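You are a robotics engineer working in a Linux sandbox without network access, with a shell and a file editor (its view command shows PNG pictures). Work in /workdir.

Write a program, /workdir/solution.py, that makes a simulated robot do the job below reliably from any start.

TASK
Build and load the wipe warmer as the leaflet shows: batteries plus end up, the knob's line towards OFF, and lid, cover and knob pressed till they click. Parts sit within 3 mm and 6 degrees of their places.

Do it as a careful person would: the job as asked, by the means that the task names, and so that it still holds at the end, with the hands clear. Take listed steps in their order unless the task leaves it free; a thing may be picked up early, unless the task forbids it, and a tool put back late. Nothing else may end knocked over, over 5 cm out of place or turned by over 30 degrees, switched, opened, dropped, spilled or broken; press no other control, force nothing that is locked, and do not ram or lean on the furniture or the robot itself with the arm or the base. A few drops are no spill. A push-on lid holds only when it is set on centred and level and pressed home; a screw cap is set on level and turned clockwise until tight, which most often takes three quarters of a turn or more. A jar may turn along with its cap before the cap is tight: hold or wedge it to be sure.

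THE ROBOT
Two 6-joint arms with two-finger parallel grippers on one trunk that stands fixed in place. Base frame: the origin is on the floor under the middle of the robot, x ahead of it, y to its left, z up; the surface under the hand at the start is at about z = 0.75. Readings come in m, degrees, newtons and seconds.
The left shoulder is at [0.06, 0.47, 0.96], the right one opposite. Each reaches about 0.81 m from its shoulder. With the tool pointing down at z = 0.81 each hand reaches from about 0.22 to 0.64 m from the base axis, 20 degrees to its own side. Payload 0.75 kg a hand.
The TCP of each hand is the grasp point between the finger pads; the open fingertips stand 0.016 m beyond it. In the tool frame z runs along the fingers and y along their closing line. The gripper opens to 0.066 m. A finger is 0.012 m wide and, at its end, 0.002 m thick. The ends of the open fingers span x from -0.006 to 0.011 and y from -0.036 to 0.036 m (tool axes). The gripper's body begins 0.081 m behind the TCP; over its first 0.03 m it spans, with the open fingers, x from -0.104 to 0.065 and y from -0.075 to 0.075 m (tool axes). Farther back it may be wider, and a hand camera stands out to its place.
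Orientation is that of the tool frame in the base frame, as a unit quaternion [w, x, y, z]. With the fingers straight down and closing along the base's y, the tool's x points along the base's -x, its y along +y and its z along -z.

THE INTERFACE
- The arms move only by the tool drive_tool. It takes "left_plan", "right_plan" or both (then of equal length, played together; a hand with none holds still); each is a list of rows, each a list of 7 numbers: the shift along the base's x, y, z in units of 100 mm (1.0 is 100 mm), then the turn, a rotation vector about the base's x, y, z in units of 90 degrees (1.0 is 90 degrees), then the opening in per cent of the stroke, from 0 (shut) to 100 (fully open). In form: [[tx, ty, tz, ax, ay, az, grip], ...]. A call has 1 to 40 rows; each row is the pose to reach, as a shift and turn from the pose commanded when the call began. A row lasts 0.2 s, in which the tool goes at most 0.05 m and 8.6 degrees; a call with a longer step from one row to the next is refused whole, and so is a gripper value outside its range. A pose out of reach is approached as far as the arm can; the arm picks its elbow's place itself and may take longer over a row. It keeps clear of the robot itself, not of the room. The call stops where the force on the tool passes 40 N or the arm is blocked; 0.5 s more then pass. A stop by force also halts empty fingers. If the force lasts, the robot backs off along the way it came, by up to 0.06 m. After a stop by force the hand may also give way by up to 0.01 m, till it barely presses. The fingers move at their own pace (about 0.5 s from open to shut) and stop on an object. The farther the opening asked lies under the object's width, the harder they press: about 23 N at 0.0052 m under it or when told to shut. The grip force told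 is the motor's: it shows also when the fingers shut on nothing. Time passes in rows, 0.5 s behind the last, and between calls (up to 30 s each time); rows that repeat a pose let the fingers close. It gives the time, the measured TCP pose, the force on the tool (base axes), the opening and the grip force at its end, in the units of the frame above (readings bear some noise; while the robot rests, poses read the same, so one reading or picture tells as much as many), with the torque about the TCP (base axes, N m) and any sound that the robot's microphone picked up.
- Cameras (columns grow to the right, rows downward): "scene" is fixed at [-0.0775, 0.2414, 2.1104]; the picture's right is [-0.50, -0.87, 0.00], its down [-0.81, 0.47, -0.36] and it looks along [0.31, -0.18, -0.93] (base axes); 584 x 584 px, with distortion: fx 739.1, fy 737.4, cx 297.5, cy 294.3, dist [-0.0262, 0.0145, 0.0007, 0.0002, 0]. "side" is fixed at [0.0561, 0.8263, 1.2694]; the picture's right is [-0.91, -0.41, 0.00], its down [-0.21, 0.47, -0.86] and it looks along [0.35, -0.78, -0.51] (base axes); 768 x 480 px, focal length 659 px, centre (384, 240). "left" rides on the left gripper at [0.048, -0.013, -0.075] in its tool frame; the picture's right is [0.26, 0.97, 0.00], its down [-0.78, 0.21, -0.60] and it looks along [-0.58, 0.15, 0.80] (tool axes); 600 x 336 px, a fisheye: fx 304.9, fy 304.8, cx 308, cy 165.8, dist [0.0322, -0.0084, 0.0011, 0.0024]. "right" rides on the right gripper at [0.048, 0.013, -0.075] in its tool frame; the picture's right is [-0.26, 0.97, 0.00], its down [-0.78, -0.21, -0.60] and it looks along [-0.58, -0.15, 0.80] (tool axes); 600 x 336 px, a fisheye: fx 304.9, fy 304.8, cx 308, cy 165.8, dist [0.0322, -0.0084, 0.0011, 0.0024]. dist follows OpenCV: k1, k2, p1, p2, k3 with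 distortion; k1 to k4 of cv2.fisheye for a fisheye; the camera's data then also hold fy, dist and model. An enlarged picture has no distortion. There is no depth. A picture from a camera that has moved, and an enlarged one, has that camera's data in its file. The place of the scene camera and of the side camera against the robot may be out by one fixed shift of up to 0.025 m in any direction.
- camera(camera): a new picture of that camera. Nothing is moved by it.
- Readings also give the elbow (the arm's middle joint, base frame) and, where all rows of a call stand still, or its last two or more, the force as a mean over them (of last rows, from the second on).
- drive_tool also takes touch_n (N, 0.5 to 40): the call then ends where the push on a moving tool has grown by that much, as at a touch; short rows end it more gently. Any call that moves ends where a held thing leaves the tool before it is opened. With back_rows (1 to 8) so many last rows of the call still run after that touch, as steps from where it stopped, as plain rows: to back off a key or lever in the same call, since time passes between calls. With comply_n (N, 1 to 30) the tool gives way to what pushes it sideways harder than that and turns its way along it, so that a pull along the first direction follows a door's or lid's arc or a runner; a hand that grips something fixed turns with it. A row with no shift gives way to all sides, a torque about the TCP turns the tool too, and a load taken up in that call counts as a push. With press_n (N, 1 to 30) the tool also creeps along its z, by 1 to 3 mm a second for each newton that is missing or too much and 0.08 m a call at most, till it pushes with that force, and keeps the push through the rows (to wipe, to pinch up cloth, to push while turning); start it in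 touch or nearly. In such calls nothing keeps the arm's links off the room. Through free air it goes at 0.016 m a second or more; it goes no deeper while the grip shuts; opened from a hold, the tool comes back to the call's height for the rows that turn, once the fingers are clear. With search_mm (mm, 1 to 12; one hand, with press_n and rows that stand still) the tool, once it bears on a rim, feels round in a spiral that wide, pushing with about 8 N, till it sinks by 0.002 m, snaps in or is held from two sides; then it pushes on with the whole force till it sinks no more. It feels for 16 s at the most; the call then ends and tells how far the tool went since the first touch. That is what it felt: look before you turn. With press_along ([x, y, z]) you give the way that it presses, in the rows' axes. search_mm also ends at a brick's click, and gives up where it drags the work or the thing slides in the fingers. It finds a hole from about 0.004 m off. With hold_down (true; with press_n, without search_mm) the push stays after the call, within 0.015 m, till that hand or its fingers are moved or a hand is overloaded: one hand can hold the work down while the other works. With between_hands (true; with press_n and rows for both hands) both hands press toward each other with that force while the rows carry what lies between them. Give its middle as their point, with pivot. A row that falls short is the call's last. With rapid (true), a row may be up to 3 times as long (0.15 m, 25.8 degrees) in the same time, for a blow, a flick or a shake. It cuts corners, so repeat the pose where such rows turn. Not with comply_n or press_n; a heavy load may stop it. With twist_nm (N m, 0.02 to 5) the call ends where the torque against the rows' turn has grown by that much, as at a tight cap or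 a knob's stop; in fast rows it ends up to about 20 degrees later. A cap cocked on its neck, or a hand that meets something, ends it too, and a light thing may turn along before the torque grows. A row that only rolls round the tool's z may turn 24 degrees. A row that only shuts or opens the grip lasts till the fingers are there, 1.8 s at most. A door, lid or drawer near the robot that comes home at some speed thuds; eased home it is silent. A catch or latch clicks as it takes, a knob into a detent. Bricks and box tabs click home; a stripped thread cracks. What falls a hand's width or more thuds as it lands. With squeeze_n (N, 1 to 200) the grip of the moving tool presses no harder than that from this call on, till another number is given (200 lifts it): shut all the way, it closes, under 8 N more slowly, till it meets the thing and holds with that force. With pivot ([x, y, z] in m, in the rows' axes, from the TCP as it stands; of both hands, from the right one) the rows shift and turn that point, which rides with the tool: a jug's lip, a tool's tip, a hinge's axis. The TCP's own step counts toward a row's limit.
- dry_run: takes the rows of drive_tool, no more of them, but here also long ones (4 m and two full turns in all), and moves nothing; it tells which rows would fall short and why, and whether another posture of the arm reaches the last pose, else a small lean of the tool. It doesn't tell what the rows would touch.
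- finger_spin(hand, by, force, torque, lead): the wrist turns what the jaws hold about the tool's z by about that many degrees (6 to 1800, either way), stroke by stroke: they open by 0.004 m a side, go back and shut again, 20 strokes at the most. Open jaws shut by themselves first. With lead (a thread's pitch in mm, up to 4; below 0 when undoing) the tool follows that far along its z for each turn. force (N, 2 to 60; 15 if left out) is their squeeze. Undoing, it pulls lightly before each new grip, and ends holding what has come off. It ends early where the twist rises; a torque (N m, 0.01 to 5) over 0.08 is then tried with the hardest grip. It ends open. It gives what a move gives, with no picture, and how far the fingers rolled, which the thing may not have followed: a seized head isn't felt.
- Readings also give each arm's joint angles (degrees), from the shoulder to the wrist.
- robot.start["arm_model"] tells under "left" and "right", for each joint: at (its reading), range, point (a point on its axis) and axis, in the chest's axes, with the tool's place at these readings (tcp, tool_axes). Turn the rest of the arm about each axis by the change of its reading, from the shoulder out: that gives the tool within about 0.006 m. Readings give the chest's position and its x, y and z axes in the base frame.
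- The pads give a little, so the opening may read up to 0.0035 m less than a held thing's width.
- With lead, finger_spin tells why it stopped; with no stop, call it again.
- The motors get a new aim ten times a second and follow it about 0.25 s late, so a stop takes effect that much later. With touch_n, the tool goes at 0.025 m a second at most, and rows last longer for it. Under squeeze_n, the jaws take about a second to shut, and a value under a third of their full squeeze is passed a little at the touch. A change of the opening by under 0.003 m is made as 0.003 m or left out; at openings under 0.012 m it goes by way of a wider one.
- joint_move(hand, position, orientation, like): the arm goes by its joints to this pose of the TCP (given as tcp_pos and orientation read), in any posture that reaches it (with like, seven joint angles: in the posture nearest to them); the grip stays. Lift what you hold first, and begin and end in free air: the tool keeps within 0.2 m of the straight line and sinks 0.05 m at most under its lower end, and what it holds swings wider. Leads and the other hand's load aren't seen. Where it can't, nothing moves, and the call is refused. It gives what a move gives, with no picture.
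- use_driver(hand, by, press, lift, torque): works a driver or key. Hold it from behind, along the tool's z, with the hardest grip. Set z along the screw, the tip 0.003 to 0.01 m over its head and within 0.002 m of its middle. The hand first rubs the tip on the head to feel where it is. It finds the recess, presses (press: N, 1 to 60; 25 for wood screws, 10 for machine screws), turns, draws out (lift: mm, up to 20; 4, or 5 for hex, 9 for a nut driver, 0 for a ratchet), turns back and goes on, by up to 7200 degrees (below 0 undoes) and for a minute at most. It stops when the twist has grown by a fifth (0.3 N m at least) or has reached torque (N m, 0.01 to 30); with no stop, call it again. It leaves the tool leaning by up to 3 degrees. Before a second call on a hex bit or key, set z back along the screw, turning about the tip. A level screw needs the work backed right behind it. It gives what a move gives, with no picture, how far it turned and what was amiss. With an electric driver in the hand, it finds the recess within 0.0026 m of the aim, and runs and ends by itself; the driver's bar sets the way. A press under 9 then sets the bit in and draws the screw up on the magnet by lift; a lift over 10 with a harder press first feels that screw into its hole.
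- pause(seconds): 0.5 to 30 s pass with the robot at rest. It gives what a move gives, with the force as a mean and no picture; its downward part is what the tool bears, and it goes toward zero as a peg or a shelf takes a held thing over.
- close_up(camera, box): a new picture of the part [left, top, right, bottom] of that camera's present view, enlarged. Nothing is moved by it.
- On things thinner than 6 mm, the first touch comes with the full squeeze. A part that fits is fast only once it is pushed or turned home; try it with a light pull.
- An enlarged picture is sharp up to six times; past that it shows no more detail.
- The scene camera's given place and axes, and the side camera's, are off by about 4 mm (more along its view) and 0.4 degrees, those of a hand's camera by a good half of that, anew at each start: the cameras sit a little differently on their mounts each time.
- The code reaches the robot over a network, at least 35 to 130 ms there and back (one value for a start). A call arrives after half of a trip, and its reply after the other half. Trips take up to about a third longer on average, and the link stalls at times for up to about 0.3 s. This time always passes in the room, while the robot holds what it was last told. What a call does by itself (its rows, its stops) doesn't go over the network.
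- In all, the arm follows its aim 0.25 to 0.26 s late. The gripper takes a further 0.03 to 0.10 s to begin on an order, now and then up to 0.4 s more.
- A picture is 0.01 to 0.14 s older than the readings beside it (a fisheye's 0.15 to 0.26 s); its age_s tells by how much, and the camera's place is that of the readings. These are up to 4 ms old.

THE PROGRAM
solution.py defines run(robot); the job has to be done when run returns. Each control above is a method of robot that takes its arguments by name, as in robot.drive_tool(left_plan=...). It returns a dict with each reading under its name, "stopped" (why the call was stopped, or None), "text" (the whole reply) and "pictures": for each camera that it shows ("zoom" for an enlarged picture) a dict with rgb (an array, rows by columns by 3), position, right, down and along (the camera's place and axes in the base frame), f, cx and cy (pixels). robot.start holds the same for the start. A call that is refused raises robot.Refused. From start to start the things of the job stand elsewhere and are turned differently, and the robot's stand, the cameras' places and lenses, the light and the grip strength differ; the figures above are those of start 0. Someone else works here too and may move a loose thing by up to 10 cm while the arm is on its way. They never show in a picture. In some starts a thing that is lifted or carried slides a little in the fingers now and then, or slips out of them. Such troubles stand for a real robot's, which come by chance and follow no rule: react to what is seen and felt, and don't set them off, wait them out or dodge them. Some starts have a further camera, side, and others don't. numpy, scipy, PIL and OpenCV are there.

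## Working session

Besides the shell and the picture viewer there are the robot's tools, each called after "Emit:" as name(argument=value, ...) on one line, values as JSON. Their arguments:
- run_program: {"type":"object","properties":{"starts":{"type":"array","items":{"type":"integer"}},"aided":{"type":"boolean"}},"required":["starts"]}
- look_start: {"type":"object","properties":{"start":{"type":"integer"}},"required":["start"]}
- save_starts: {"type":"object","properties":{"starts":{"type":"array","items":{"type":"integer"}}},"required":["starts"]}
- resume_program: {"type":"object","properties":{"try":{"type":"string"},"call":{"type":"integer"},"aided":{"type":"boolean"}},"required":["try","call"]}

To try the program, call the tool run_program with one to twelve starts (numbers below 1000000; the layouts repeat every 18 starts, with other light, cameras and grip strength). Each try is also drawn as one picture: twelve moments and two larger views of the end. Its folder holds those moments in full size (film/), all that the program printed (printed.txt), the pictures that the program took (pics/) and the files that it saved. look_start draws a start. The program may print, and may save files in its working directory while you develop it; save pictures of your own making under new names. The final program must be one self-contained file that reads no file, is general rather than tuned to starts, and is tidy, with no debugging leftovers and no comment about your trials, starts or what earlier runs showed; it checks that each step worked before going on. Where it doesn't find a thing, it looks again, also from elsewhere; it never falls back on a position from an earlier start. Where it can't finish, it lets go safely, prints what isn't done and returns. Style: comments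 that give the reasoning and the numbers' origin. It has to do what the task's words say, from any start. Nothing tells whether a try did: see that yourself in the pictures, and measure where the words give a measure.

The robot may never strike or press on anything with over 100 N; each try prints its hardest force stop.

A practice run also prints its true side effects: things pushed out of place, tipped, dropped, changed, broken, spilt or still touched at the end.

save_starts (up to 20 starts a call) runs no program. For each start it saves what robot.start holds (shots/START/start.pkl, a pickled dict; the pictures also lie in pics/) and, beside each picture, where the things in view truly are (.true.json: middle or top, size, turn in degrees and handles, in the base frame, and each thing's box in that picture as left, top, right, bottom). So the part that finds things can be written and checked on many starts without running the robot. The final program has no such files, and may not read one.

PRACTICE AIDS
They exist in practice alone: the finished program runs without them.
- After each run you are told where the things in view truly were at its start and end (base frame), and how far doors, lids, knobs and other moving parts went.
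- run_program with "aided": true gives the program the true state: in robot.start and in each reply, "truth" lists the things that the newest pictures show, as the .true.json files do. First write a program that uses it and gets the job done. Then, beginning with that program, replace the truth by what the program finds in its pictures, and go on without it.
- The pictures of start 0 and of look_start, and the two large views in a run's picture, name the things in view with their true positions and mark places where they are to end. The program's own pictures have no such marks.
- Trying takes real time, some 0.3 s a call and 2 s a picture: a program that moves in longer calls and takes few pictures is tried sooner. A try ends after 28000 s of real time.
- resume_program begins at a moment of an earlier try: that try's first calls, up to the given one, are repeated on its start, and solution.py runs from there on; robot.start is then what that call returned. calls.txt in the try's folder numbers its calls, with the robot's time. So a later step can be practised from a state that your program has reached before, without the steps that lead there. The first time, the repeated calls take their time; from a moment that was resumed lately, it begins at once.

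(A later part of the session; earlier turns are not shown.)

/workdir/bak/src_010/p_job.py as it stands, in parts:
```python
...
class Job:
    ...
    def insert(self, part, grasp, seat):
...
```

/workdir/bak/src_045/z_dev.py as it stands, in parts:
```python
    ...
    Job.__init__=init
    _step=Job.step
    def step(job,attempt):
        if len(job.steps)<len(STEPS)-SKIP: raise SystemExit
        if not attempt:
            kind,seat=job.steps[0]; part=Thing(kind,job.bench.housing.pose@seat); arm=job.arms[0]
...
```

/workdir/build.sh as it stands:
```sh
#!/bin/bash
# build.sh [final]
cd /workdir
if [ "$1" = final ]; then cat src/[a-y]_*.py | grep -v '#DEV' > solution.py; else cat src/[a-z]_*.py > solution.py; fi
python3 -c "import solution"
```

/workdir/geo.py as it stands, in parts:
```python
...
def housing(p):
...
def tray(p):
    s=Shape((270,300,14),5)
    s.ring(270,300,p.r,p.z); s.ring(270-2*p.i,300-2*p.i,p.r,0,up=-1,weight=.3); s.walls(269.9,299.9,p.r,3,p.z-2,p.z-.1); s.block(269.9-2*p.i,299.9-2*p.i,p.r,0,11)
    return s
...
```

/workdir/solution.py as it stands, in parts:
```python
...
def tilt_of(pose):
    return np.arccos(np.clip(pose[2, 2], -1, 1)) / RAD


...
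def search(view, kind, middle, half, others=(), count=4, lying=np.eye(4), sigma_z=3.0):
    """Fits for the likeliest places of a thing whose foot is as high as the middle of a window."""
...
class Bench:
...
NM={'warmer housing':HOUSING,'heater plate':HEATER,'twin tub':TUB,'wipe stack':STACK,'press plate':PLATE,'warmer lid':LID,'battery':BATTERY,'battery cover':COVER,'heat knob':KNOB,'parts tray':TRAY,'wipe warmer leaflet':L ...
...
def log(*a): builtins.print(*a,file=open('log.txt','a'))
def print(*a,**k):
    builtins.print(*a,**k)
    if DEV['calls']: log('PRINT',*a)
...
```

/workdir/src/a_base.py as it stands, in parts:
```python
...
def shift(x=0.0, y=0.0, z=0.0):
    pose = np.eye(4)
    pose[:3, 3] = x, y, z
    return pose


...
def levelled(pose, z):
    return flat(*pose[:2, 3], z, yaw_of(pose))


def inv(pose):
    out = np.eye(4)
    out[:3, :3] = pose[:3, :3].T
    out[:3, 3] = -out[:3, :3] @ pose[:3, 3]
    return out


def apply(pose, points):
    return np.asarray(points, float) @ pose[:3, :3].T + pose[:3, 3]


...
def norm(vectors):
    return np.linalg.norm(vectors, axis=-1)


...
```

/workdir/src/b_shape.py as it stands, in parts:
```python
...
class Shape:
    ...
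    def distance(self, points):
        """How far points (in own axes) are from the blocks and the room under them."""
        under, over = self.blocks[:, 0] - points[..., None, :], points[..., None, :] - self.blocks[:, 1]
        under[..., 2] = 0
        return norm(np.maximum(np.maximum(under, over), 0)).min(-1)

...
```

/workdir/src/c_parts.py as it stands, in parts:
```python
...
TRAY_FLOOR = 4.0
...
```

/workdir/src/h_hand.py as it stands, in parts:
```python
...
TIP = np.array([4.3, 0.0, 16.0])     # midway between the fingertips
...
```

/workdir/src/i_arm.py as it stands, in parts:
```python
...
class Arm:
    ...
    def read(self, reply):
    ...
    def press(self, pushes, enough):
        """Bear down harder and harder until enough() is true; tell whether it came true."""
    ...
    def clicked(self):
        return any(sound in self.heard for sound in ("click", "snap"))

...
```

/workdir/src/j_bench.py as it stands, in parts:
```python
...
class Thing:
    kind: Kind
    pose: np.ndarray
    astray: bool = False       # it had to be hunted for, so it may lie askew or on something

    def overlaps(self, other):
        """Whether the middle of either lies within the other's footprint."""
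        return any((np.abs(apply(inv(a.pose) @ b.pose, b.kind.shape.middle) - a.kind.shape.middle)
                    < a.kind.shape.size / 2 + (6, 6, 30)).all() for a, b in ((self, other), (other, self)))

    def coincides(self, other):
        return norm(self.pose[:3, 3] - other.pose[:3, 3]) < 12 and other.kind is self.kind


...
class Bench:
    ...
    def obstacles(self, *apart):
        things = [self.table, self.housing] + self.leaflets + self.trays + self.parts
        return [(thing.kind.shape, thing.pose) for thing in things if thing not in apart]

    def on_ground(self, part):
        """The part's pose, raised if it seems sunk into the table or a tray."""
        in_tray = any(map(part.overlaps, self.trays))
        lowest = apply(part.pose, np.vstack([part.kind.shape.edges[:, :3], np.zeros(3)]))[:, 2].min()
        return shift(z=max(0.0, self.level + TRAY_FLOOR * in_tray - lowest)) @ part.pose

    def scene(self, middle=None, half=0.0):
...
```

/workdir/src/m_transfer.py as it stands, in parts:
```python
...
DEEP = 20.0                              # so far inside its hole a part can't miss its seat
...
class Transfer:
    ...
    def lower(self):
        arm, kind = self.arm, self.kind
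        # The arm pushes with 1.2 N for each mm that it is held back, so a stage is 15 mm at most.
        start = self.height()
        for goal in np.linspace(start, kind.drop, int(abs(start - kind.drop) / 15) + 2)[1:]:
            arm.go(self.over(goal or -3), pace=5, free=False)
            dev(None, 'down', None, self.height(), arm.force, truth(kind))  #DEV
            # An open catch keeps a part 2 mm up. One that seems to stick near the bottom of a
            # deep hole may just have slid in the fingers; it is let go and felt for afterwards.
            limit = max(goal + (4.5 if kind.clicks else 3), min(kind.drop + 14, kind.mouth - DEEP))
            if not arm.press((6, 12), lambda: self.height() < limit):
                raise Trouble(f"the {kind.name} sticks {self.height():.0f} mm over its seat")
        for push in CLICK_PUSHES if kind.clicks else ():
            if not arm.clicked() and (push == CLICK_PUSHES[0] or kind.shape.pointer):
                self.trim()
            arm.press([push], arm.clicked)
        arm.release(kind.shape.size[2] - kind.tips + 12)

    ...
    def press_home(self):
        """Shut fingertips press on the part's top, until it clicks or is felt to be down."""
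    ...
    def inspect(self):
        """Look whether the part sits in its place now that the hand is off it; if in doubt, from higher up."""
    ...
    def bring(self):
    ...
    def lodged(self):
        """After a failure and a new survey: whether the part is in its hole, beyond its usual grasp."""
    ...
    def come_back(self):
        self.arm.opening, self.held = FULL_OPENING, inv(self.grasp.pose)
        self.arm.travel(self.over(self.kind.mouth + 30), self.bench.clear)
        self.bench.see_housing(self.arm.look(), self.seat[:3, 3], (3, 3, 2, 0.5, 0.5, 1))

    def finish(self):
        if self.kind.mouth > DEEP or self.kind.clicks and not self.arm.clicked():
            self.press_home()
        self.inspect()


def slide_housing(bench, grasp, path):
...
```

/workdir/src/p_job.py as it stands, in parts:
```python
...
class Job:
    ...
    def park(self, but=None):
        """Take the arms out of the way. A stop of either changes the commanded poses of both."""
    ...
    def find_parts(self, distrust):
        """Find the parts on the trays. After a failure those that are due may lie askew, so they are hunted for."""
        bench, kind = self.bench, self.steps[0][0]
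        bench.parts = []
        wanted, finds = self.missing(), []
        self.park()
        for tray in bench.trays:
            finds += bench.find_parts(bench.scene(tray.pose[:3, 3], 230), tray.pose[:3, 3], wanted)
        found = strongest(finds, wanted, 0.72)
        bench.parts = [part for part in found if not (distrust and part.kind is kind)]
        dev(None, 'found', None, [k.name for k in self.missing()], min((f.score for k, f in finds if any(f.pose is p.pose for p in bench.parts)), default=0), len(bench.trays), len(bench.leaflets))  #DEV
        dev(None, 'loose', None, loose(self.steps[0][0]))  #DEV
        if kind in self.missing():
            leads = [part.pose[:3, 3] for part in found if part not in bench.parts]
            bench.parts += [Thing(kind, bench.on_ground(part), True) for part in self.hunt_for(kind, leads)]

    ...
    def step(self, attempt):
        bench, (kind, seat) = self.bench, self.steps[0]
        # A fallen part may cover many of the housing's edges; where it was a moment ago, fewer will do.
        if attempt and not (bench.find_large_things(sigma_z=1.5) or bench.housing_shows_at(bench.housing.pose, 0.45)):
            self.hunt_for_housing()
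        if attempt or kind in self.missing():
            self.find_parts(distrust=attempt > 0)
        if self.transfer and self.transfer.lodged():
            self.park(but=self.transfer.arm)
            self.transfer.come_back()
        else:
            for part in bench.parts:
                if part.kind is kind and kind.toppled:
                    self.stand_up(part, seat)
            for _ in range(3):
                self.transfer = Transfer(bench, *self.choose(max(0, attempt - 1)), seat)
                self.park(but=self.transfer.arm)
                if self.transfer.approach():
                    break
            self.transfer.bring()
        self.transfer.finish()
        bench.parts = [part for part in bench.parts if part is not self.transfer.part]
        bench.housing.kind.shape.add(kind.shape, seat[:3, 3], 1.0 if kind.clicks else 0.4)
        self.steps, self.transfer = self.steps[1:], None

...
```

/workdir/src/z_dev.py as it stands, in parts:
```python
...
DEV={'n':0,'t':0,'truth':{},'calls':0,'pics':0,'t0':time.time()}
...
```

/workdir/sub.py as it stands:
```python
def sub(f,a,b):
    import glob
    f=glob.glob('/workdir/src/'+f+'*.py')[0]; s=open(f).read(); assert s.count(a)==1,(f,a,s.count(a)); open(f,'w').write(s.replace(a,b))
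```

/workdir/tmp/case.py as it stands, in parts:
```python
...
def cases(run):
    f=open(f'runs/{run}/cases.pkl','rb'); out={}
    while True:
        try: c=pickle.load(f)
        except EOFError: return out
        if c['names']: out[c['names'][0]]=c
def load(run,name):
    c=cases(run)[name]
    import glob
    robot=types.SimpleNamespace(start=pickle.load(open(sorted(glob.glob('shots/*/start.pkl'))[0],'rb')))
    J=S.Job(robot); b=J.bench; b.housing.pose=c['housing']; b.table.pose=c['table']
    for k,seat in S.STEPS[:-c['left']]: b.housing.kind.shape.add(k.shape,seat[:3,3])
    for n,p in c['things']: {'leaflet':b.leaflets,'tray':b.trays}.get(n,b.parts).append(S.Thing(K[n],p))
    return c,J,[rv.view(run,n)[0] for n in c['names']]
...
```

```bash
cd /workdir && python3 - <<'E'
from sub import sub
sub('j_', '''        """The part's pose, raised if it seems sunk into the table or a tray."""
        in_tray = any(map(part.overlaps, self.trays))
        lowest = apply(part.pose, np.vstack([part.kind.shape.edges[:, :3], np.zeros(3)]))[:, 2].min()
        return shift(z=max(0.0, self.level + TRAY_FLOOR * in_tray - lowest)) @ part.pose
''', '''        """The part as it must lie: not sunk into the table or a tray, and level if it has nothing to lean on.

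        Pictures alone can put a small part's tilt 8 degrees out.
        """
        shape, ground = part.kind.shape, self.level + TRAY_FLOOR * any(map(part.overlaps, self.trays))
        own = np.vstack([shape.edges[:, :3], np.zeros(3)])
        points, level = apply(part.pose, own), levelled(part.pose @ shift(*shape.middle), ground)
        skirt = np.insert(points[:, :2], 2, self.level + 10, axis=1)      # between a tray's floor and its rim
        alone = all(other.distance(apply(inv(pose), skirt)).min() > 5 for other, pose in self.obstacles())
        if alone and norm(apply(level, own) - points).max() < 7:
            return Thing(part.kind, level)
        return Thing(part.kind, shift(z=max(0.0, ground - points[:, 2].min())) @ part.pose, astray=True)
''')
sub('j_', "# it had to be hunted for, so it may lie askew or on something", "# it may lie askew or on something")
sub('p_', "[Thing(kind, bench.on_ground(part), True) for part in", "[bench.on_ground(part) for part in")
sub('m_', '''            arm.press([push], arm.clicked)
        arm.release''', '''            # Fingers that have slid down to the part's foot would only press on the housing.
            slid_down = apply(inv(self.bench.housing.pose @ self.seat) @ arm.tool, TIP)[2] < 2
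            if slid_down or arm.press([push], arm.clicked) or arm.adrift:
                break
            if WEAK and push > 12: arm.adrift = WEAK > 1; break  #DEV
        arm.release''')
sub('m_', '''        if self.kind.mouth > DEEP or self.kind.clicks and not self.arm.clicked():
            self.press_home()
''', '''        if self.kind.mouth > DEEP or self.kind.clicks and not self.arm.clicked():
            if self.kind.shape.pointer:
                self.inspect()            # it may have turned as it was let go
            self.press_home()
''')
sub('p_', '''        if self.transfer and self.transfer.lodged():
            self.park(but=self.transfer.arm)
            self.transfer.come_back()
        else:
            for part''', '''        lodged = self.transfer and self.transfer.lodged()
        if not lodged:
            for part''')
sub('p_', '''            self.transfer.bring()
''', '''            self.transfer.bring()
        if lodged or self.transfer.arm.adrift:
            self.park(but=self.transfer.arm)
            self.transfer.come_back()
''')
p='src/z_dev.py'; t=open(p).read()
t+='''    _step=Job.step
    Job.step=lambda job,attempt:_step(job,attempt+1)
WEAK=2
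'''
open(p,'w').write(t)
E
./build.sh; cat tmp/case.py tmp/hunts.py | head -70; grep -n "def distance" -A14 src/b_shape.py
```

```text
import sys,pickle,numpy as np,time,types
sys.path.insert(0,'.')
import solution as S,rv
K={k.name:k for k in S.NM.values()}
def cases(run):
    f=open(f'runs/{run}/cases.pkl','rb'); out={}
    while True:
        try: c=pickle.load(f)
        except EOFError: return out
        if c['names']: out[c['names'][0]]=c
def load(run,name):
    c=cases(run)[name]
    import glob
    robot=types.SimpleNamespace(start=pickle.load(open(sorted(glob.glob('shots/*/start.pkl'))[0],'rb')))
    J=S.Job(robot); b=J.bench; b.housing.pose=c['housing']; b.table.pose=c['table']
    for k,seat in S.STEPS[:-c['left']]: b.housing.kind.shape.add(k.shape,seat[:3,3])
    for n,p in c['things']: {'leaflet':b.leaflets,'tray':b.trays}.get(n,b.parts).append(S.Thing(K[n],p))
    return c,J,[rv.view(run,n)[0] for n in c['names']]
if __name__=='__main__':
  for run,name in zip(sys.argv[1::2],sys.argv[2::2]):
    c,J,V=load(run,name); b=J.bench; k=K[c['kind']]; t=time.time()
    fits=S.hunt(V,k,c['middle'],150,b.obstacles(b.table,*b.trays))
    print(run,name,'level %.1f'%b.level,[(round(f.score,2),round(f.support),S.apply(f.pose,k.shape.middle),round(S.tilt_of(f.pose))) for f in sorted(fits,key=lambda f:-f.score**3*f.support**.5)[:4]],'%.0fs'%(time.time()-t))
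    if k.toppled:
        p=S.strongest([(k,f) for f in fits],[k],.6)[0]; p.pose=b.on_ground(p); b.parts.append(p)
        while S.tilt_of(p.pose)>45:
            t=time.time(); g,pl=S.plan_righting(b,J.arms,p); print(g.arm.side,g.cost,180-S.tilt_of(g.pose),180-S.tilt_of(p.pose@g.pose),pl[:3,3],S.tilt_of(pl),g.arm.chain.solve(p.pose@g.pose),g.arm.chain.solve(pl@g.pose),time.time()-t); p.pose=pl
import sys,glob,re,pickle,numpy as np
sys.path.insert(0,'.')
import solution as S
for d in sorted(sum([glob.glob(f'runs/{r}_*') for r in sys.argv[1:]],[])):
    try: f=open(d+'/cases.pkl','rb')
    except: continue
    L=open(d+'/log.txt').read().splitlines()
    while True:
        try: c=pickle.load(f)
        except EOFError: break
        if not c['names']: continue
        l=[x for x in L if c['names'][0]+' hunt' in x][0]
        m=re.search(r'\[\(([\d.]+), (\d+), array\(\[([^\]]*)\]\), (\d+)',l)
        T=[t for t in c['truth'] if S.NM.get(t['name']) and S.NM[t['name']].name==c['kind']]
        if not m or not T: continue
        p=np.array([float(x) for x in m[3].split(',')]); p[2]-=c['table'][2,3]-750
        t=min(T,key=lambda t:np.linalg.norm(np.array(t['centre'])*1e3-p))
        if float(m[1])>.66: print(d[9:],c['names'][0],c['kind'],m[1],m[2],'err',p-np.array(t['centre'])*1e3,'tilt',m[4],t['tilt'])
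108:    def distance(self, points):
109-        """How far points (in own axes) are from the blocks and the room under them."""
110-        under, over = self.blocks[:, 0] - points[..., None, :], points[..., None, :] - self.blocks[:, 1]
111-        under[..., 2] = 0
112-        return norm(np.maximum(np.maximum(under, over), 0)).min(-1)
113-
114-    def seen_from(self, eye):
115-        """Points, tangents and weights of the edges that show from there (in own axes)."""
116-        point, tangent, side = self.edges[:, :3], self.edges[:, 3:6], self.edges[:, 6:9]
117-        bevel, up, weight = self.edges[:, 9:].T
118-        top = np.outer(up, UP)
119-        sight = eye - point
120-        side_shows, top_shows = (side * sight).sum(1) > 0, (top * sight).sum(1) > 0
121-        bevel_shows = ((side + top) * sight).sum(1) > 0
122-        # A bevel has two edges. As an outline the outer one counts; between
```

Emit:
resume_program(try="045_start201", call=350, aided=true)

```text
start 201: the program ran to its end; ended at 973 s after 84 calls; force stops 0; side effects: none; picture: runs/048_start201/film.png
truly, at the start (base frame, m): warmer housing middle [0.374, 0.049, 0.788], turned 114.0 degrees; heater plate middle [0.264, 0.38, 0.767], turned -83.0 degrees; twin tub middle [0.403, 0.396, 0.776], turned -83.0 degrees; wipe stack middle [0.279, 0.249, 0.769], turned -83.0 degrees; press plate middle [0.334, -0.327, 0.761], turned -84.0 degrees; wipe stack middle [0.418, 0.265, 0.769], turned -83.0 degrees; press plate middle [0.473, -0.311, 0.761], turned -84.0 degrees; battery middle [0.278, -0.144, 0.779], turned -84.0 degrees; battery middle [0.343, -0.137, 0.779], turned -84.0 degrees; warmer lid middle [0.46, -0.176, 0.77], turned -84.0 degrees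; battery cover middle [0.315, -0.202, 0.764], turned -84.0 degrees; heat knob middle [0.322, -0.265, 0.763], turned -84.0 degrees; parts tray middle [0.394, -0.231, 0.757], turned -84.0 degrees; wipe warmer leaflet middle [0.622, 0.069, 0.883], turned -83.0 degrees; parts tray middle [0.339, 0.339, 0.757], turned -83.0 degrees; yellow bottle lid middle [0.753, 0.141, 0.907], turned to -0.0 degrees (shut 0.0, open 150.0)
truly, at the end (base frame, m): warmer housing middle [0.329, 0.044, 0.788], turned 139.0 degrees; warmer lid middle [0.357, 0.019, 0.824], turned -41.0 degrees; battery cover middle [0.259, 0.079, 0.824], turned -42.0 degrees; heat knob middle [0.296, 0.121, 0.823], turned 140.0 degrees
truly, parts that move: yellow bottle lid turns from 0 (shut) to 150 (open) degrees: -0 at the start, -0 to -0 on the way, -0 at the end; navy bottle lid turns from 0 (shut) to 150 (open) degrees: -0 at the start, -0 to -0 on the way, -0 at the end
The wipe warmer is built and loaded.
```

```bash
cd /workdir && sed -n '/calibrated/,$p' runs/048_start201/log.txt | grep -v " far " | cut -c1-220; cat > tmp/ground.py <<'E'
import sys,glob,re,pickle,numpy as np
sys.path.insert(0,'.'); sys.path.insert(0,'tmp')
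import solution as S, case
for d in sorted(glob.glob('runs/*/cases.pkl')):
    run=d.split('/')[1]; L=open(f'runs/{run}/log.txt').read().splitlines()
    poses={}
    f=open(f'runs/{run}/views.pkl','rb')
    while True:
        try: v=pickle.load(f)
        except EOFError: break
        poses[v[0]]=v[5]
    for name,c in case.cases(run).items():
        l=[x for x in L if name+' hunt' in x][0]
        m=re.search(r'\[\(([\d.]+), (\d+), array',l)
        T=[t for t in c['truth'] if S.NM.get(t['name']) and S.NM[t['name']].name==c['kind']]
        if not m or float(m[1])<.7: continue
        b=S.Bench(None); b.housing.pose=c['housing']; b.table.pose=c['table']; k=case.K[c['kind']]
        for n,p in c['things']: {'leaflet':b.leaflets,'tray':b.trays}.get(n,b.parts).append(S.Thing(case.K[n],p))
        p=poses[name][0]; g=b.on_ground(S.Thing(k,p)); mid=S.apply(p,k.shape.middle)
        t=min(T,key=lambda t:np.linalg.norm(np.array(t['centre'])*1e3-mid)) if T else None
        print(run[:3]+run[9:],k.name[:7],'fit %.0f z %.0f'%(S.tilt_of(p),p[2,3]-b.level),'astray' if g.astray else 'LEVEL',*(['true',t['tilt'],round(t['foot_top_z'][0]*1e3-750)] if t else []),end=' | ')
E
python3 tmp/ground.py
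```

```text
c29 838s calibrated 4.36 [-2.3 0.8 -0.3 3.8 -1. 3.3] [ 0.4 0.4 -0.3 -1.2 1.5 0.5] [-20.4 -6.1 -10.4 -0.1 0.3 -1.1]
c30 838s v010 still 0.98 [-0. -0. 0. 0. -0. -0.]
c32 838s v011 findh [0.98, 0.33, 0.36, 0.55]
c34 838s found ['knob'] 0 2 1
c34 838s loose [(array([ 322., -265., 763.]), -84.0, 0)]
c40 871s v012 hunt [ 315.3 -266.7] [(0.91, 172, array([ 317.1, -265.3, 763.4]), 3), (0.9, 172, array([ 317.1, -265.3, 763.4]), 3), (0.9, 172, array([ 317.1, -265.3, 763.4]), 3)]
c40 871s v013 hunt
c40 871s v014 hunt
c40 871s ===== knob right 3.36 15.00 27 -90.00
c42 886s v015 part 0.88 69.43 [-0.4 -0. 3.6 0.1 -0.1 0.8]
c42 886s cant 0.00 378.57
c44 889s v016 part 0.81 97.51 [-0.5 0.4 1. -0.3 -0.1 3.7]
c49 904s v017 held 0.90 84.39 [-0.7 -0. 0.4 -0. 0.7 1.3] 27.10
c49 904s v018 hous 0.99 151.32 [ 1.8 1.5 -1.9 -0.4 0.6 -0.9]
c49 904s aim 12.64 589.97 3.48 [ 0.1 -0.1 -0.7 0.6 0.6 0.6]
c51 907s v019 held 0.86 79.15 [ 0. -0. -0. -0. 0.1 0.6] 27.10
c51 907s v020 hous 0.95 128.53 [ 0. -0.4 0.3 -0.1 0. -0. ]
c51 907s aim 12.66 590.47 3.43 [ 0.1 -0.1 -0.8 0.7 0.7 0.6]
c53 911s hop 0 [-0.3 0.3 -7. ] [0.8 1.8 1.7] T[ 74.8 -35.7 67. 0. 0. ]
c54 912s down 3.10 [ 0.1 -0.1 8.3] T[ 75.4 -36.5 65. 0. 0. ]
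c55 912s v021 held 0.84 78.99 [ 0.2 -0.2 0.6 -0.2 0.5 1.4] 27.10
c55 912s v022 hous 0.96 123.69 [ 0.4 0.1 -0.3 -0. -0. -0.2]
c55 912s trim [ 0.1 0.7 2.9 0.8 -0.4 0.2] T[ 75.4 -36.5 65. 0. 0. ]
c56 914s push 10 [ 2.6 6.7 11. ] 27.10
c57 914s v023 held 0.82 77.97 [ 0. -0.1 0.3 -0.1 0.6 1.6] 27.10
c57 914s v024 hous 0.96 122.43 [-0. 0.1 -0.1 -0. -0. 0. ]
c57 914s trim [-0.2 0.9 2.6 1.4 -0.4 0. ] T[ 75.4 -36.5 65. 0. 0. ]
c58 916s push 16 [ 4.2 10.6 14.1] 27.10
c68 944s v025 hous 0.96 215.45 [-0.5 0.1 -0.2 -0.4 0. 0.2]
c71 947s v026 hous 0.95 217.37 [-0.2 0.2 0.4 -0.2 -0.1 0. ]
c71 947s v027 sits 0.80 66.83 [-0.3 -0.2 2.9 0.2 0.4 1.7] T[ 75.4 -36.5 65. 1. 0. ]
c74 953s tamp 0.70 0 0.00 [-3.1 -7. 8.9]
c75 954s push 10 [1. 2.2 9.8] 0.00
c76 956s push 16 [-1.4 -3.1 14.8] 0.00
   !! 77 ['heard: snap']
c77 958s push 22 [ 2.1 4.1 19.6] 0.00
c81 962s v028 hous 0.96 232.49 [ 0.5 0.8 0.5 -0.1 0. -0. ]
c81 962s v029 sits 0.83 65.59 [-0. -0.5 3.4 -0.1 0.2 1.6] T[ 75.4 -36.5 64. 1. 0. ]
PRINT The wipe warmer is built and loaded.
real 266.3689217567444 felt [0.4 0.4 0.5 0.6 0.7 2.5] 0.17Traceback (most recent call last):
  File "/workdir/tmp/ground.py", line 12, in <module>
    for name,c in case.cases(run).items():
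                  ~~~~~~~~~~^^^^^
  File "/workdir/tmp/case.py", line 10, in cases
    if c['names']: out[c['names'][0]]=c
       ~^^^^^^^^^
KeyError: 'names'
```

```bash
cd /workdir && sed -i "s/if c\['names'\]: out/if c.get('names'): out/" tmp/case.py && python3 tmp/ground.py
```

```text
017103 heater  fit 0 z 3 astray true 0 4 | 017103 twin tu fit 18 z 23 astray true 17 4 | 017103 wipe st fit 0 z 2 LEVEL true 0 4 | 017103 wipe st fit 1 z 3 LEVEL true 0 4 | 017105 heater  fit 19 z 32 astray true 20 3 | 017105 wipe st fit 11 z 12 astray true 11 3 | 017105 wipe st fit 11 z 12 astray true 11 3 | 017105 wipe st fit 0 z 3 LEVEL true 0 4 | 017105 press p fit 0 z 1 LEVEL true 0 0 | 017105 battery fit 0 z 6 LEVEL true 0 4 | 017105 battery fit 89 z 14 astray true 90 -3 | 017105 battery fit 89 z 14 astray true 90 -3 | 017105 battery fit 90 z 14 astray true 90 -3 | 017105 battery fit 90 z 13 astray true 90 -3 | 017107 heater  fit 0 z 35 astray true 0 34 | 017107 twin tu fit 0 z 4 LEVEL true 0 4 | 017107 wipe st fit 1 z 3 LEVEL true 0 4 | 017107 wipe st fit 1 z 5 LEVEL true 0 4 | 017107 press p fit 1 z -1 LEVEL true 0 4 | 017107 press p fit 0 z 1 LEVEL true 0 4 | 017107 lid fit 1 z 59 astray true 0 59 | 017107 battery fit 92 z 65 astray true 0 28 | 017107 battery fit 3 z 3 LEVEL true 0 4 | 01793 wipe st fit 7 z 33 astray true 0 4 | 01793 wipe st fit 1 z 30 astray true 0 16 | 01793 wipe st fit 1 z 30 astray true 0 16 | 01793 wipe st fit 3 z 28 astray true 0 16 | 01793 wipe st fit 2 z 30 astray true 0 16 | 01795 heater  fit 1 z 2 LEVEL true 0 4 | 01795 press p fit 6 z -6 astray true 0 4 | 01795 press p fit 1 z -3 astray true 0 4 | 01795 press p fit 12 z -6 astray true 0 4 | 01795 press p fit 1 z -2 astray true 0 4 | 01795 press p fit 11 z -6 astray true 0 4 | 01795 press p fit 1 z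 -2 LEVEL true 0 4 | 01795 press p fit 10 z -6 astray true 0 4 | 01795 press p fit 2 z -2 astray true 0 4 | 018109 battery fit 1 z 4 LEVEL | 018110 wipe st fit 1 z 4 LEVEL | 018113 heater  fit 1 z 3 LEVEL | 018113 press p fit 7 z -4 astray | 018113 press p fit 10 z -5 astray | 018113 press p fit 10 z -4 astray | 018114 battery fit 1 z 2 LEVEL | 018116 twin tu fit 1 z 5 LEVEL | 018116 battery fit 1 z 3 LEVEL | 018116 battery fit 1 z 3 LEVEL | 018116 battery fit 90 z 16 astray | 018116 battery fit 88 z 15 astray | 018116 battery fit 89 z 16 astray | 018116 battery fit 89 z 16 astray | 018116 battery fit 89 z 17 astray | 018116 battery fit 90 z 15 astray | 018116 battery fit 88 z 16 astray | 020100 battery fit 90 z 15 astray true 90 -1 | 020100 battery fit 90 z 16 astray true 90 -1 | 020100 battery fit 89 z 13 astray true 90 -1 | 020100 battery fit 89 z 13 astray true 90 -1 | 020100 battery fit 89 z 13 astray true 90 0 | 020100 battery fit 88 z 12 astray true 90 0 | 020100 battery fit 89 z 12 astray true 90 0 | 020100 battery fit 116 z 34 astray true 118 2 | 020100 battery fit 88 z 52 astray true 0 28 | 020101 battery fit 1 z 4 LEVEL true 0 4 | 020101 battery fit 1 z 3 LEVEL true 0 4 | 020101 battery fit 90 z 26 astray true 90 10 | 020101 battery fit 2 z 4 LEVEL true 0 4 | 020101 battery fit 2 z 3 LEVEL true 0 4 | 020101 knob fit 4 z 6 LEVEL true 0 4 | 02098 battery fit 0 z 2 LEVEL true 0 4 | 02098 battery fit 0 z 2 LEVEL true 0 4 | 02098 battery fit 0 z 2 LEVEL true 0 4 | 02098 battery fit 88 z 11 astray true 90 -4 | 02098 battery fit 89 z 10 astray true 90 -4 | 02098 battery fit 88 z 10 astray true 90 -4 | 02098 battery fit 88 z 8 astray true 90 -4 | 02098 battery fit 88 z 9 astray true 90 -4 | 02098 battery fit 89 z 9 astray true 90 -4 | 02098 battery fit 89 z 10 astray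 true 90 -4 | 02098 battery fit 89 z 11 astray true 90 -4 | 02098 battery fit 90 z 14 astray true 90 -4 | 02098 battery fit 89 z 10 astray true 90 -4 | 02098 battery fit 89 z 11 astray true 90 -4 | 02098 battery fit 88 z 10 astray true 90 -4 | 02098 battery fit 89 z 10 astray true 90 -4 | 02099 battery fit 0 z 2 LEVEL true 0 4 | 02099 battery fit 0 z 2 LEVEL true 0 4 | 02099 battery fit 102 z 25 astray true 104 -2 | 02099 battery fit 2 z 2 LEVEL true 0 4 | 02099 knob fit 5 z 3 LEVEL true 0 4 | 022117 press p fit 1 z 1 LEVEL | 022117 press p fit 1 z 2 LEVEL | 022117 press p fit 0 z 1 LEVEL | 022117 press p fit 1 z 2 LEVEL | 022117 press p fit 1 z 2 LEVEL | 022117 battery fit 0 z 59 astray | 022118 lid fit 1 z 0 LEVEL | 022118 lid fit 1 z 1 LEVEL | 022118 lid fit 1 z 0 LEVEL | 022118 lid fit 1 z 1 LEVEL | 022118 lid fit 1 z 1 LEVEL | 022119 heater  fit 1 z 4 LEVEL | 022120 heater  fit 1 z 5 LEVEL | 022120 press p fit 0 z 4 LEVEL | 022120 press p fit 1 z 5 LEVEL | 022120 press p fit 1 z 4 LEVEL | 022121 battery fit 88 z 13 astray | 022125 twin tu fit 1 z 4 LEVEL | 023126 twin tu fit 0 z 6 LEVEL | 023126 wipe st fit 16 z 14 astray | 023126 press p fit 1 z 3 LEVEL | 023126 press p fit 2 z 2 LEVEL | 023128 twin tu fit 1 z 4 LEVEL | 023128 press p fit 0 z 1 LEVEL | 023129 press p fit 1 z 6 LEVEL | 023130 press p fit 1 z 4 LEVEL | 023130 press p fit 1 z 4 LEVEL | 023131 heater  fit 11 z -10 astray | 023131 heater  fit 16 z 20 astray | 023131 heater  fit 18 z 22 astray | 023131 twin tu fit 1 z 2 LEVEL | 023131 twin tu fit 1 z 1 LEVEL | 023131 press p fit 0 z 3 LEVEL | 023131 press p fit 0 z 3 LEVEL | 023132 twin tu fit 1 z 4 LEVEL | 023136 wipe st fit 0 z 2 LEVEL | 023136 press p fit 1 z -1 LEVEL | 025137 battery fit 1 z 1 LEVEL | 025139 wipe st fit 1 z 2 LEVEL | 025139 wipe st fit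 0 z 1 LEVEL | 025139 wipe st fit 1 z 2 LEVEL | 025140 twin tu fit 1 z 4 astray | 025140 twin tu fit 0 z 4 astray | 025140 twin tu fit 0 z 4 astray | 025140 twin tu fit 0 z 4 astray | 025140 twin tu fit 0 z 4 astray | 025140 twin tu fit 0 z 4 astray | 025144 wipe st fit 0 z 4 LEVEL | 025147 twin tu fit 1 z 4 LEVEL | 025148 wipe st fit 1 z 14 astray | 025149 wipe st fit 1 z 2 LEVEL | 0261014 twin tu fit 1 z 3 LEVEL true 0 4 | 0261015 heater  fit 1 z 4 LEVEL true 0 4 | 0261015 twin tu fit 0 z 4 LEVEL true 0 4 | 0261015 wipe st fit 0 z 1 LEVEL true 0 4 | 0261015 wipe st fit 1 z 2 LEVEL true 0 4 | 0261015 press p fit 1 z 5 LEVEL true 0 4 | 0261015 press p fit 0 z 25 astray true 0 24 | 0261015 battery fit 72 z 17 astray true 73 2 | 0271021 wipe st fit 0 z 1 astray true 0 4 | 0271021 wipe st fit 1 z 2 astray true 0 4 | 0271021 press p fit 1 z 3 astray true 0 4 | 0271021 battery fit 1 z 3 LEVEL true 0 4 | 040162 lid fit 1 z 4 LEVEL | 041185 wipe st fit 1 z 0 LEVEL | 041185 wipe st fit 1 z 1 LEVEL | 041192 wipe st fit 14 z 41 astray | 041192 wipe st fit 15 z 41 astray | 041192 wipe st fit 15 z 41 astray | 041192 wipe st fit 15 z 40 astray | 041192 wipe st fit 16 z 40 astray | 041192 wipe st fit 17 z 40 astray | 041194 heater  fit 1 z 3 LEVEL | 041194 press p fit 2 z 1 LEVEL | 043192 wipe st fit 13 z 41 astray | 043192 wipe st fit 14 z 41 astray | 043192 wipe st fit 14 z 40 astray | 043192 wipe st fit 15 z 41 astray | 043192 wipe st fit 15 z 41 astray | 043192 wipe st fit 15 z 40 astray | 043192 wipe st fit 15 z 41 astray | 044192 wipe st fit 13 z 41 astray | 044192 wipe st fit 1 z 5 LEVEL | 046201 knob fit 2 z 65 astray true 0 65 | 048201 knob fit 3 z 7 LEVEL true 0 4 | 
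```

View /workdir/runs/048_start201/film.png

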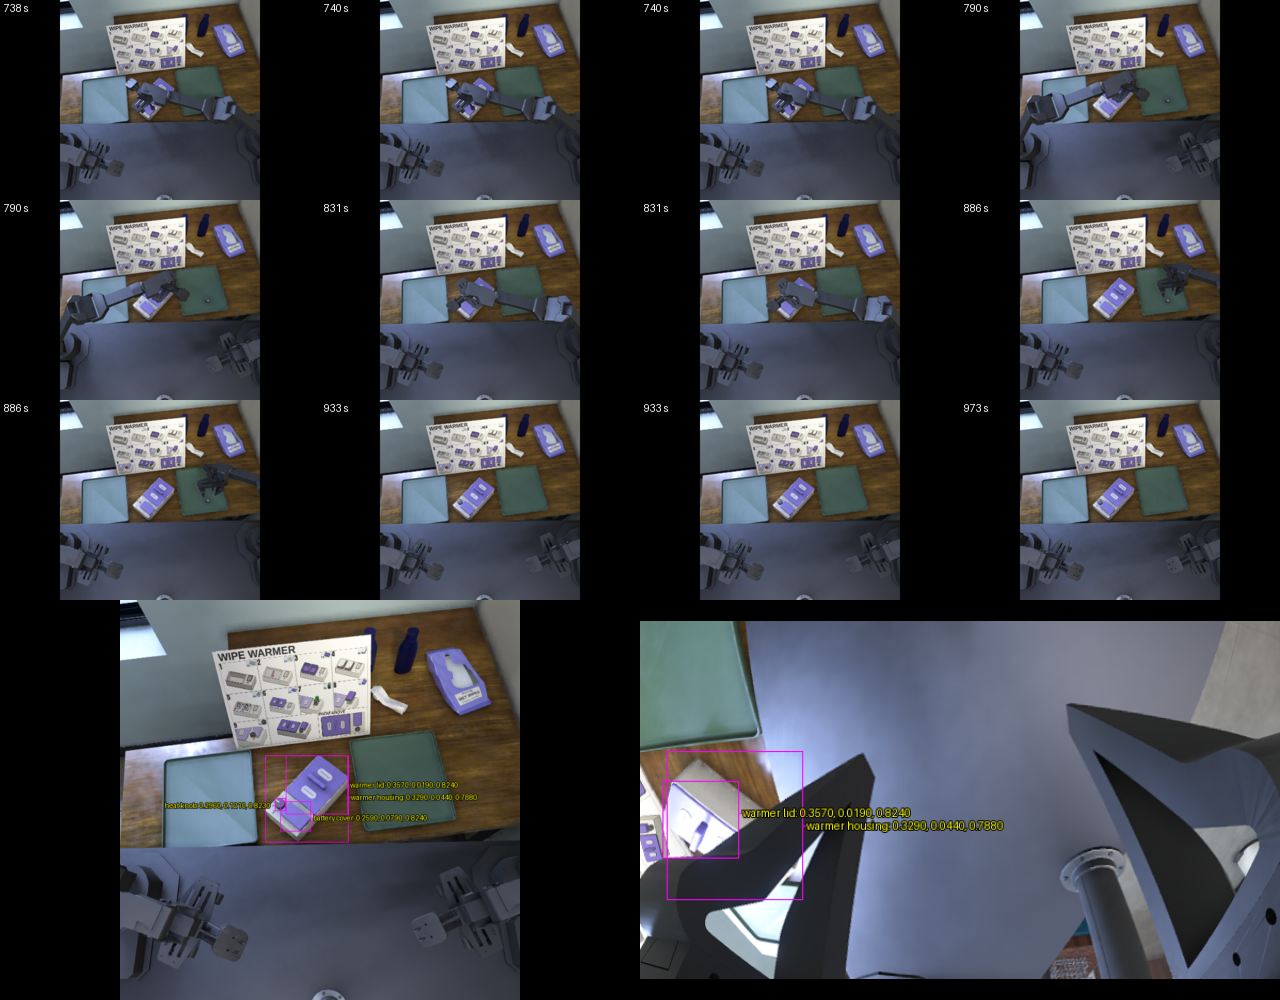

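```bash
cd /workdir && python3 - <<'E'
from sub import sub
sub('j_', "Pictures alone can put a small part's tilt 8 degrees out.", "Pictures tell a small part's tilt only to some degrees, and its height to some 5 mm.")
sub('z_', "SKIP=10", "SKIP=0"); sub('z_', "WEAK=2", "WEAK=0")
E
./build.sh final && diff bak/final_045.py solution.py; grep -n "DEV\|dev(\|WEAK" solution.py; python3 -m pyflakes solution.py 2>&1 | head; awk 'length>120' solution.py; md5sum solution.py
```

```text
1163c1163
<     astray: bool = False       # it had to be hunted for, so it may lie askew or on something
---
>     astray: bool = False       # it may lie askew or on something
1208,1211c1208,1219
<         """The part's pose, raised if it seems sunk into the table or a tray."""
<         in_tray = any(map(part.overlaps, self.trays))
<         lowest = apply(part.pose, np.vstack([part.kind.shape.edges[:, :3], np.zeros(3)]))[:, 2].min()
<         return shift(z=max(0.0, self.level + TRAY_FLOOR * in_tray - lowest)) @ part.pose
---
>         """The part as it must lie: not sunk into the table or a tray, and level if it has nothing to lean on.
> 
>         Pictures tell a small part's tilt only to some degrees, and its height to some 5 mm.
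>         """
>         shape, ground = part.kind.shape, self.level + TRAY_FLOOR * any(map(part.overlaps, self.trays))
>         own = np.vstack([shape.edges[:, :3], np.zeros(3)])
>         points, level = apply(part.pose, own), levelled(part.pose @ shift(*shape.middle), ground)
>         skirt = np.insert(points[:, :2], 2, self.level + 10, axis=1)      # between a tray's floor and its rim
>         alone = all(other.distance(apply(inv(pose), skirt)).min() > 5 for other, pose in self.obstacles())
>         if alone and norm(apply(level, own) - points).max() < 7:
>             return Thing(part.kind, level)
>         return Thing(part.kind, shift(z=max(0.0, ground - points[:, 2].min())) @ part.pose, astray=True)
1766c1774,1777
<             arm.press([push], arm.clicked)
---
>             # Fingers that have slid down to the part's foot would only press on the housing.
>             slid_down = apply(inv(self.bench.housing.pose @ self.seat) @ arm.tool, TIP)[2] < 2
>             if slid_down or arm.press([push], arm.clicked) or arm.adrift:
>                 break
1880a1892,1893
>             if self.kind.shape.pointer:
>                 self.inspect()            # it may have turned as it was let go
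2049c2062
<             bench.parts += [Thing(kind, bench.on_ground(part), True) for part in self.hunt_for(kind, leads)]
---
>             bench.parts += [bench.on_ground(part) for part in self.hunt_for(kind, leads)]
2102,2105c2115,2116
<         if self.transfer and self.transfer.lodged():
<             self.park(but=self.transfer.arm)
<             self.transfer.come_back()
<         else:
---
>         lodged = self.transfer and self.transfer.lodged()
>         if not lodged:
2114a2126,2128
>         if lodged or self.transfer.arm.adrift:
>             self.park(but=self.transfer.arm)
>             self.transfer.come_back()
python3.13: No module named pyflakes
eaa68f1fc5e1c8ed1778fa074088695f  solution.py
```

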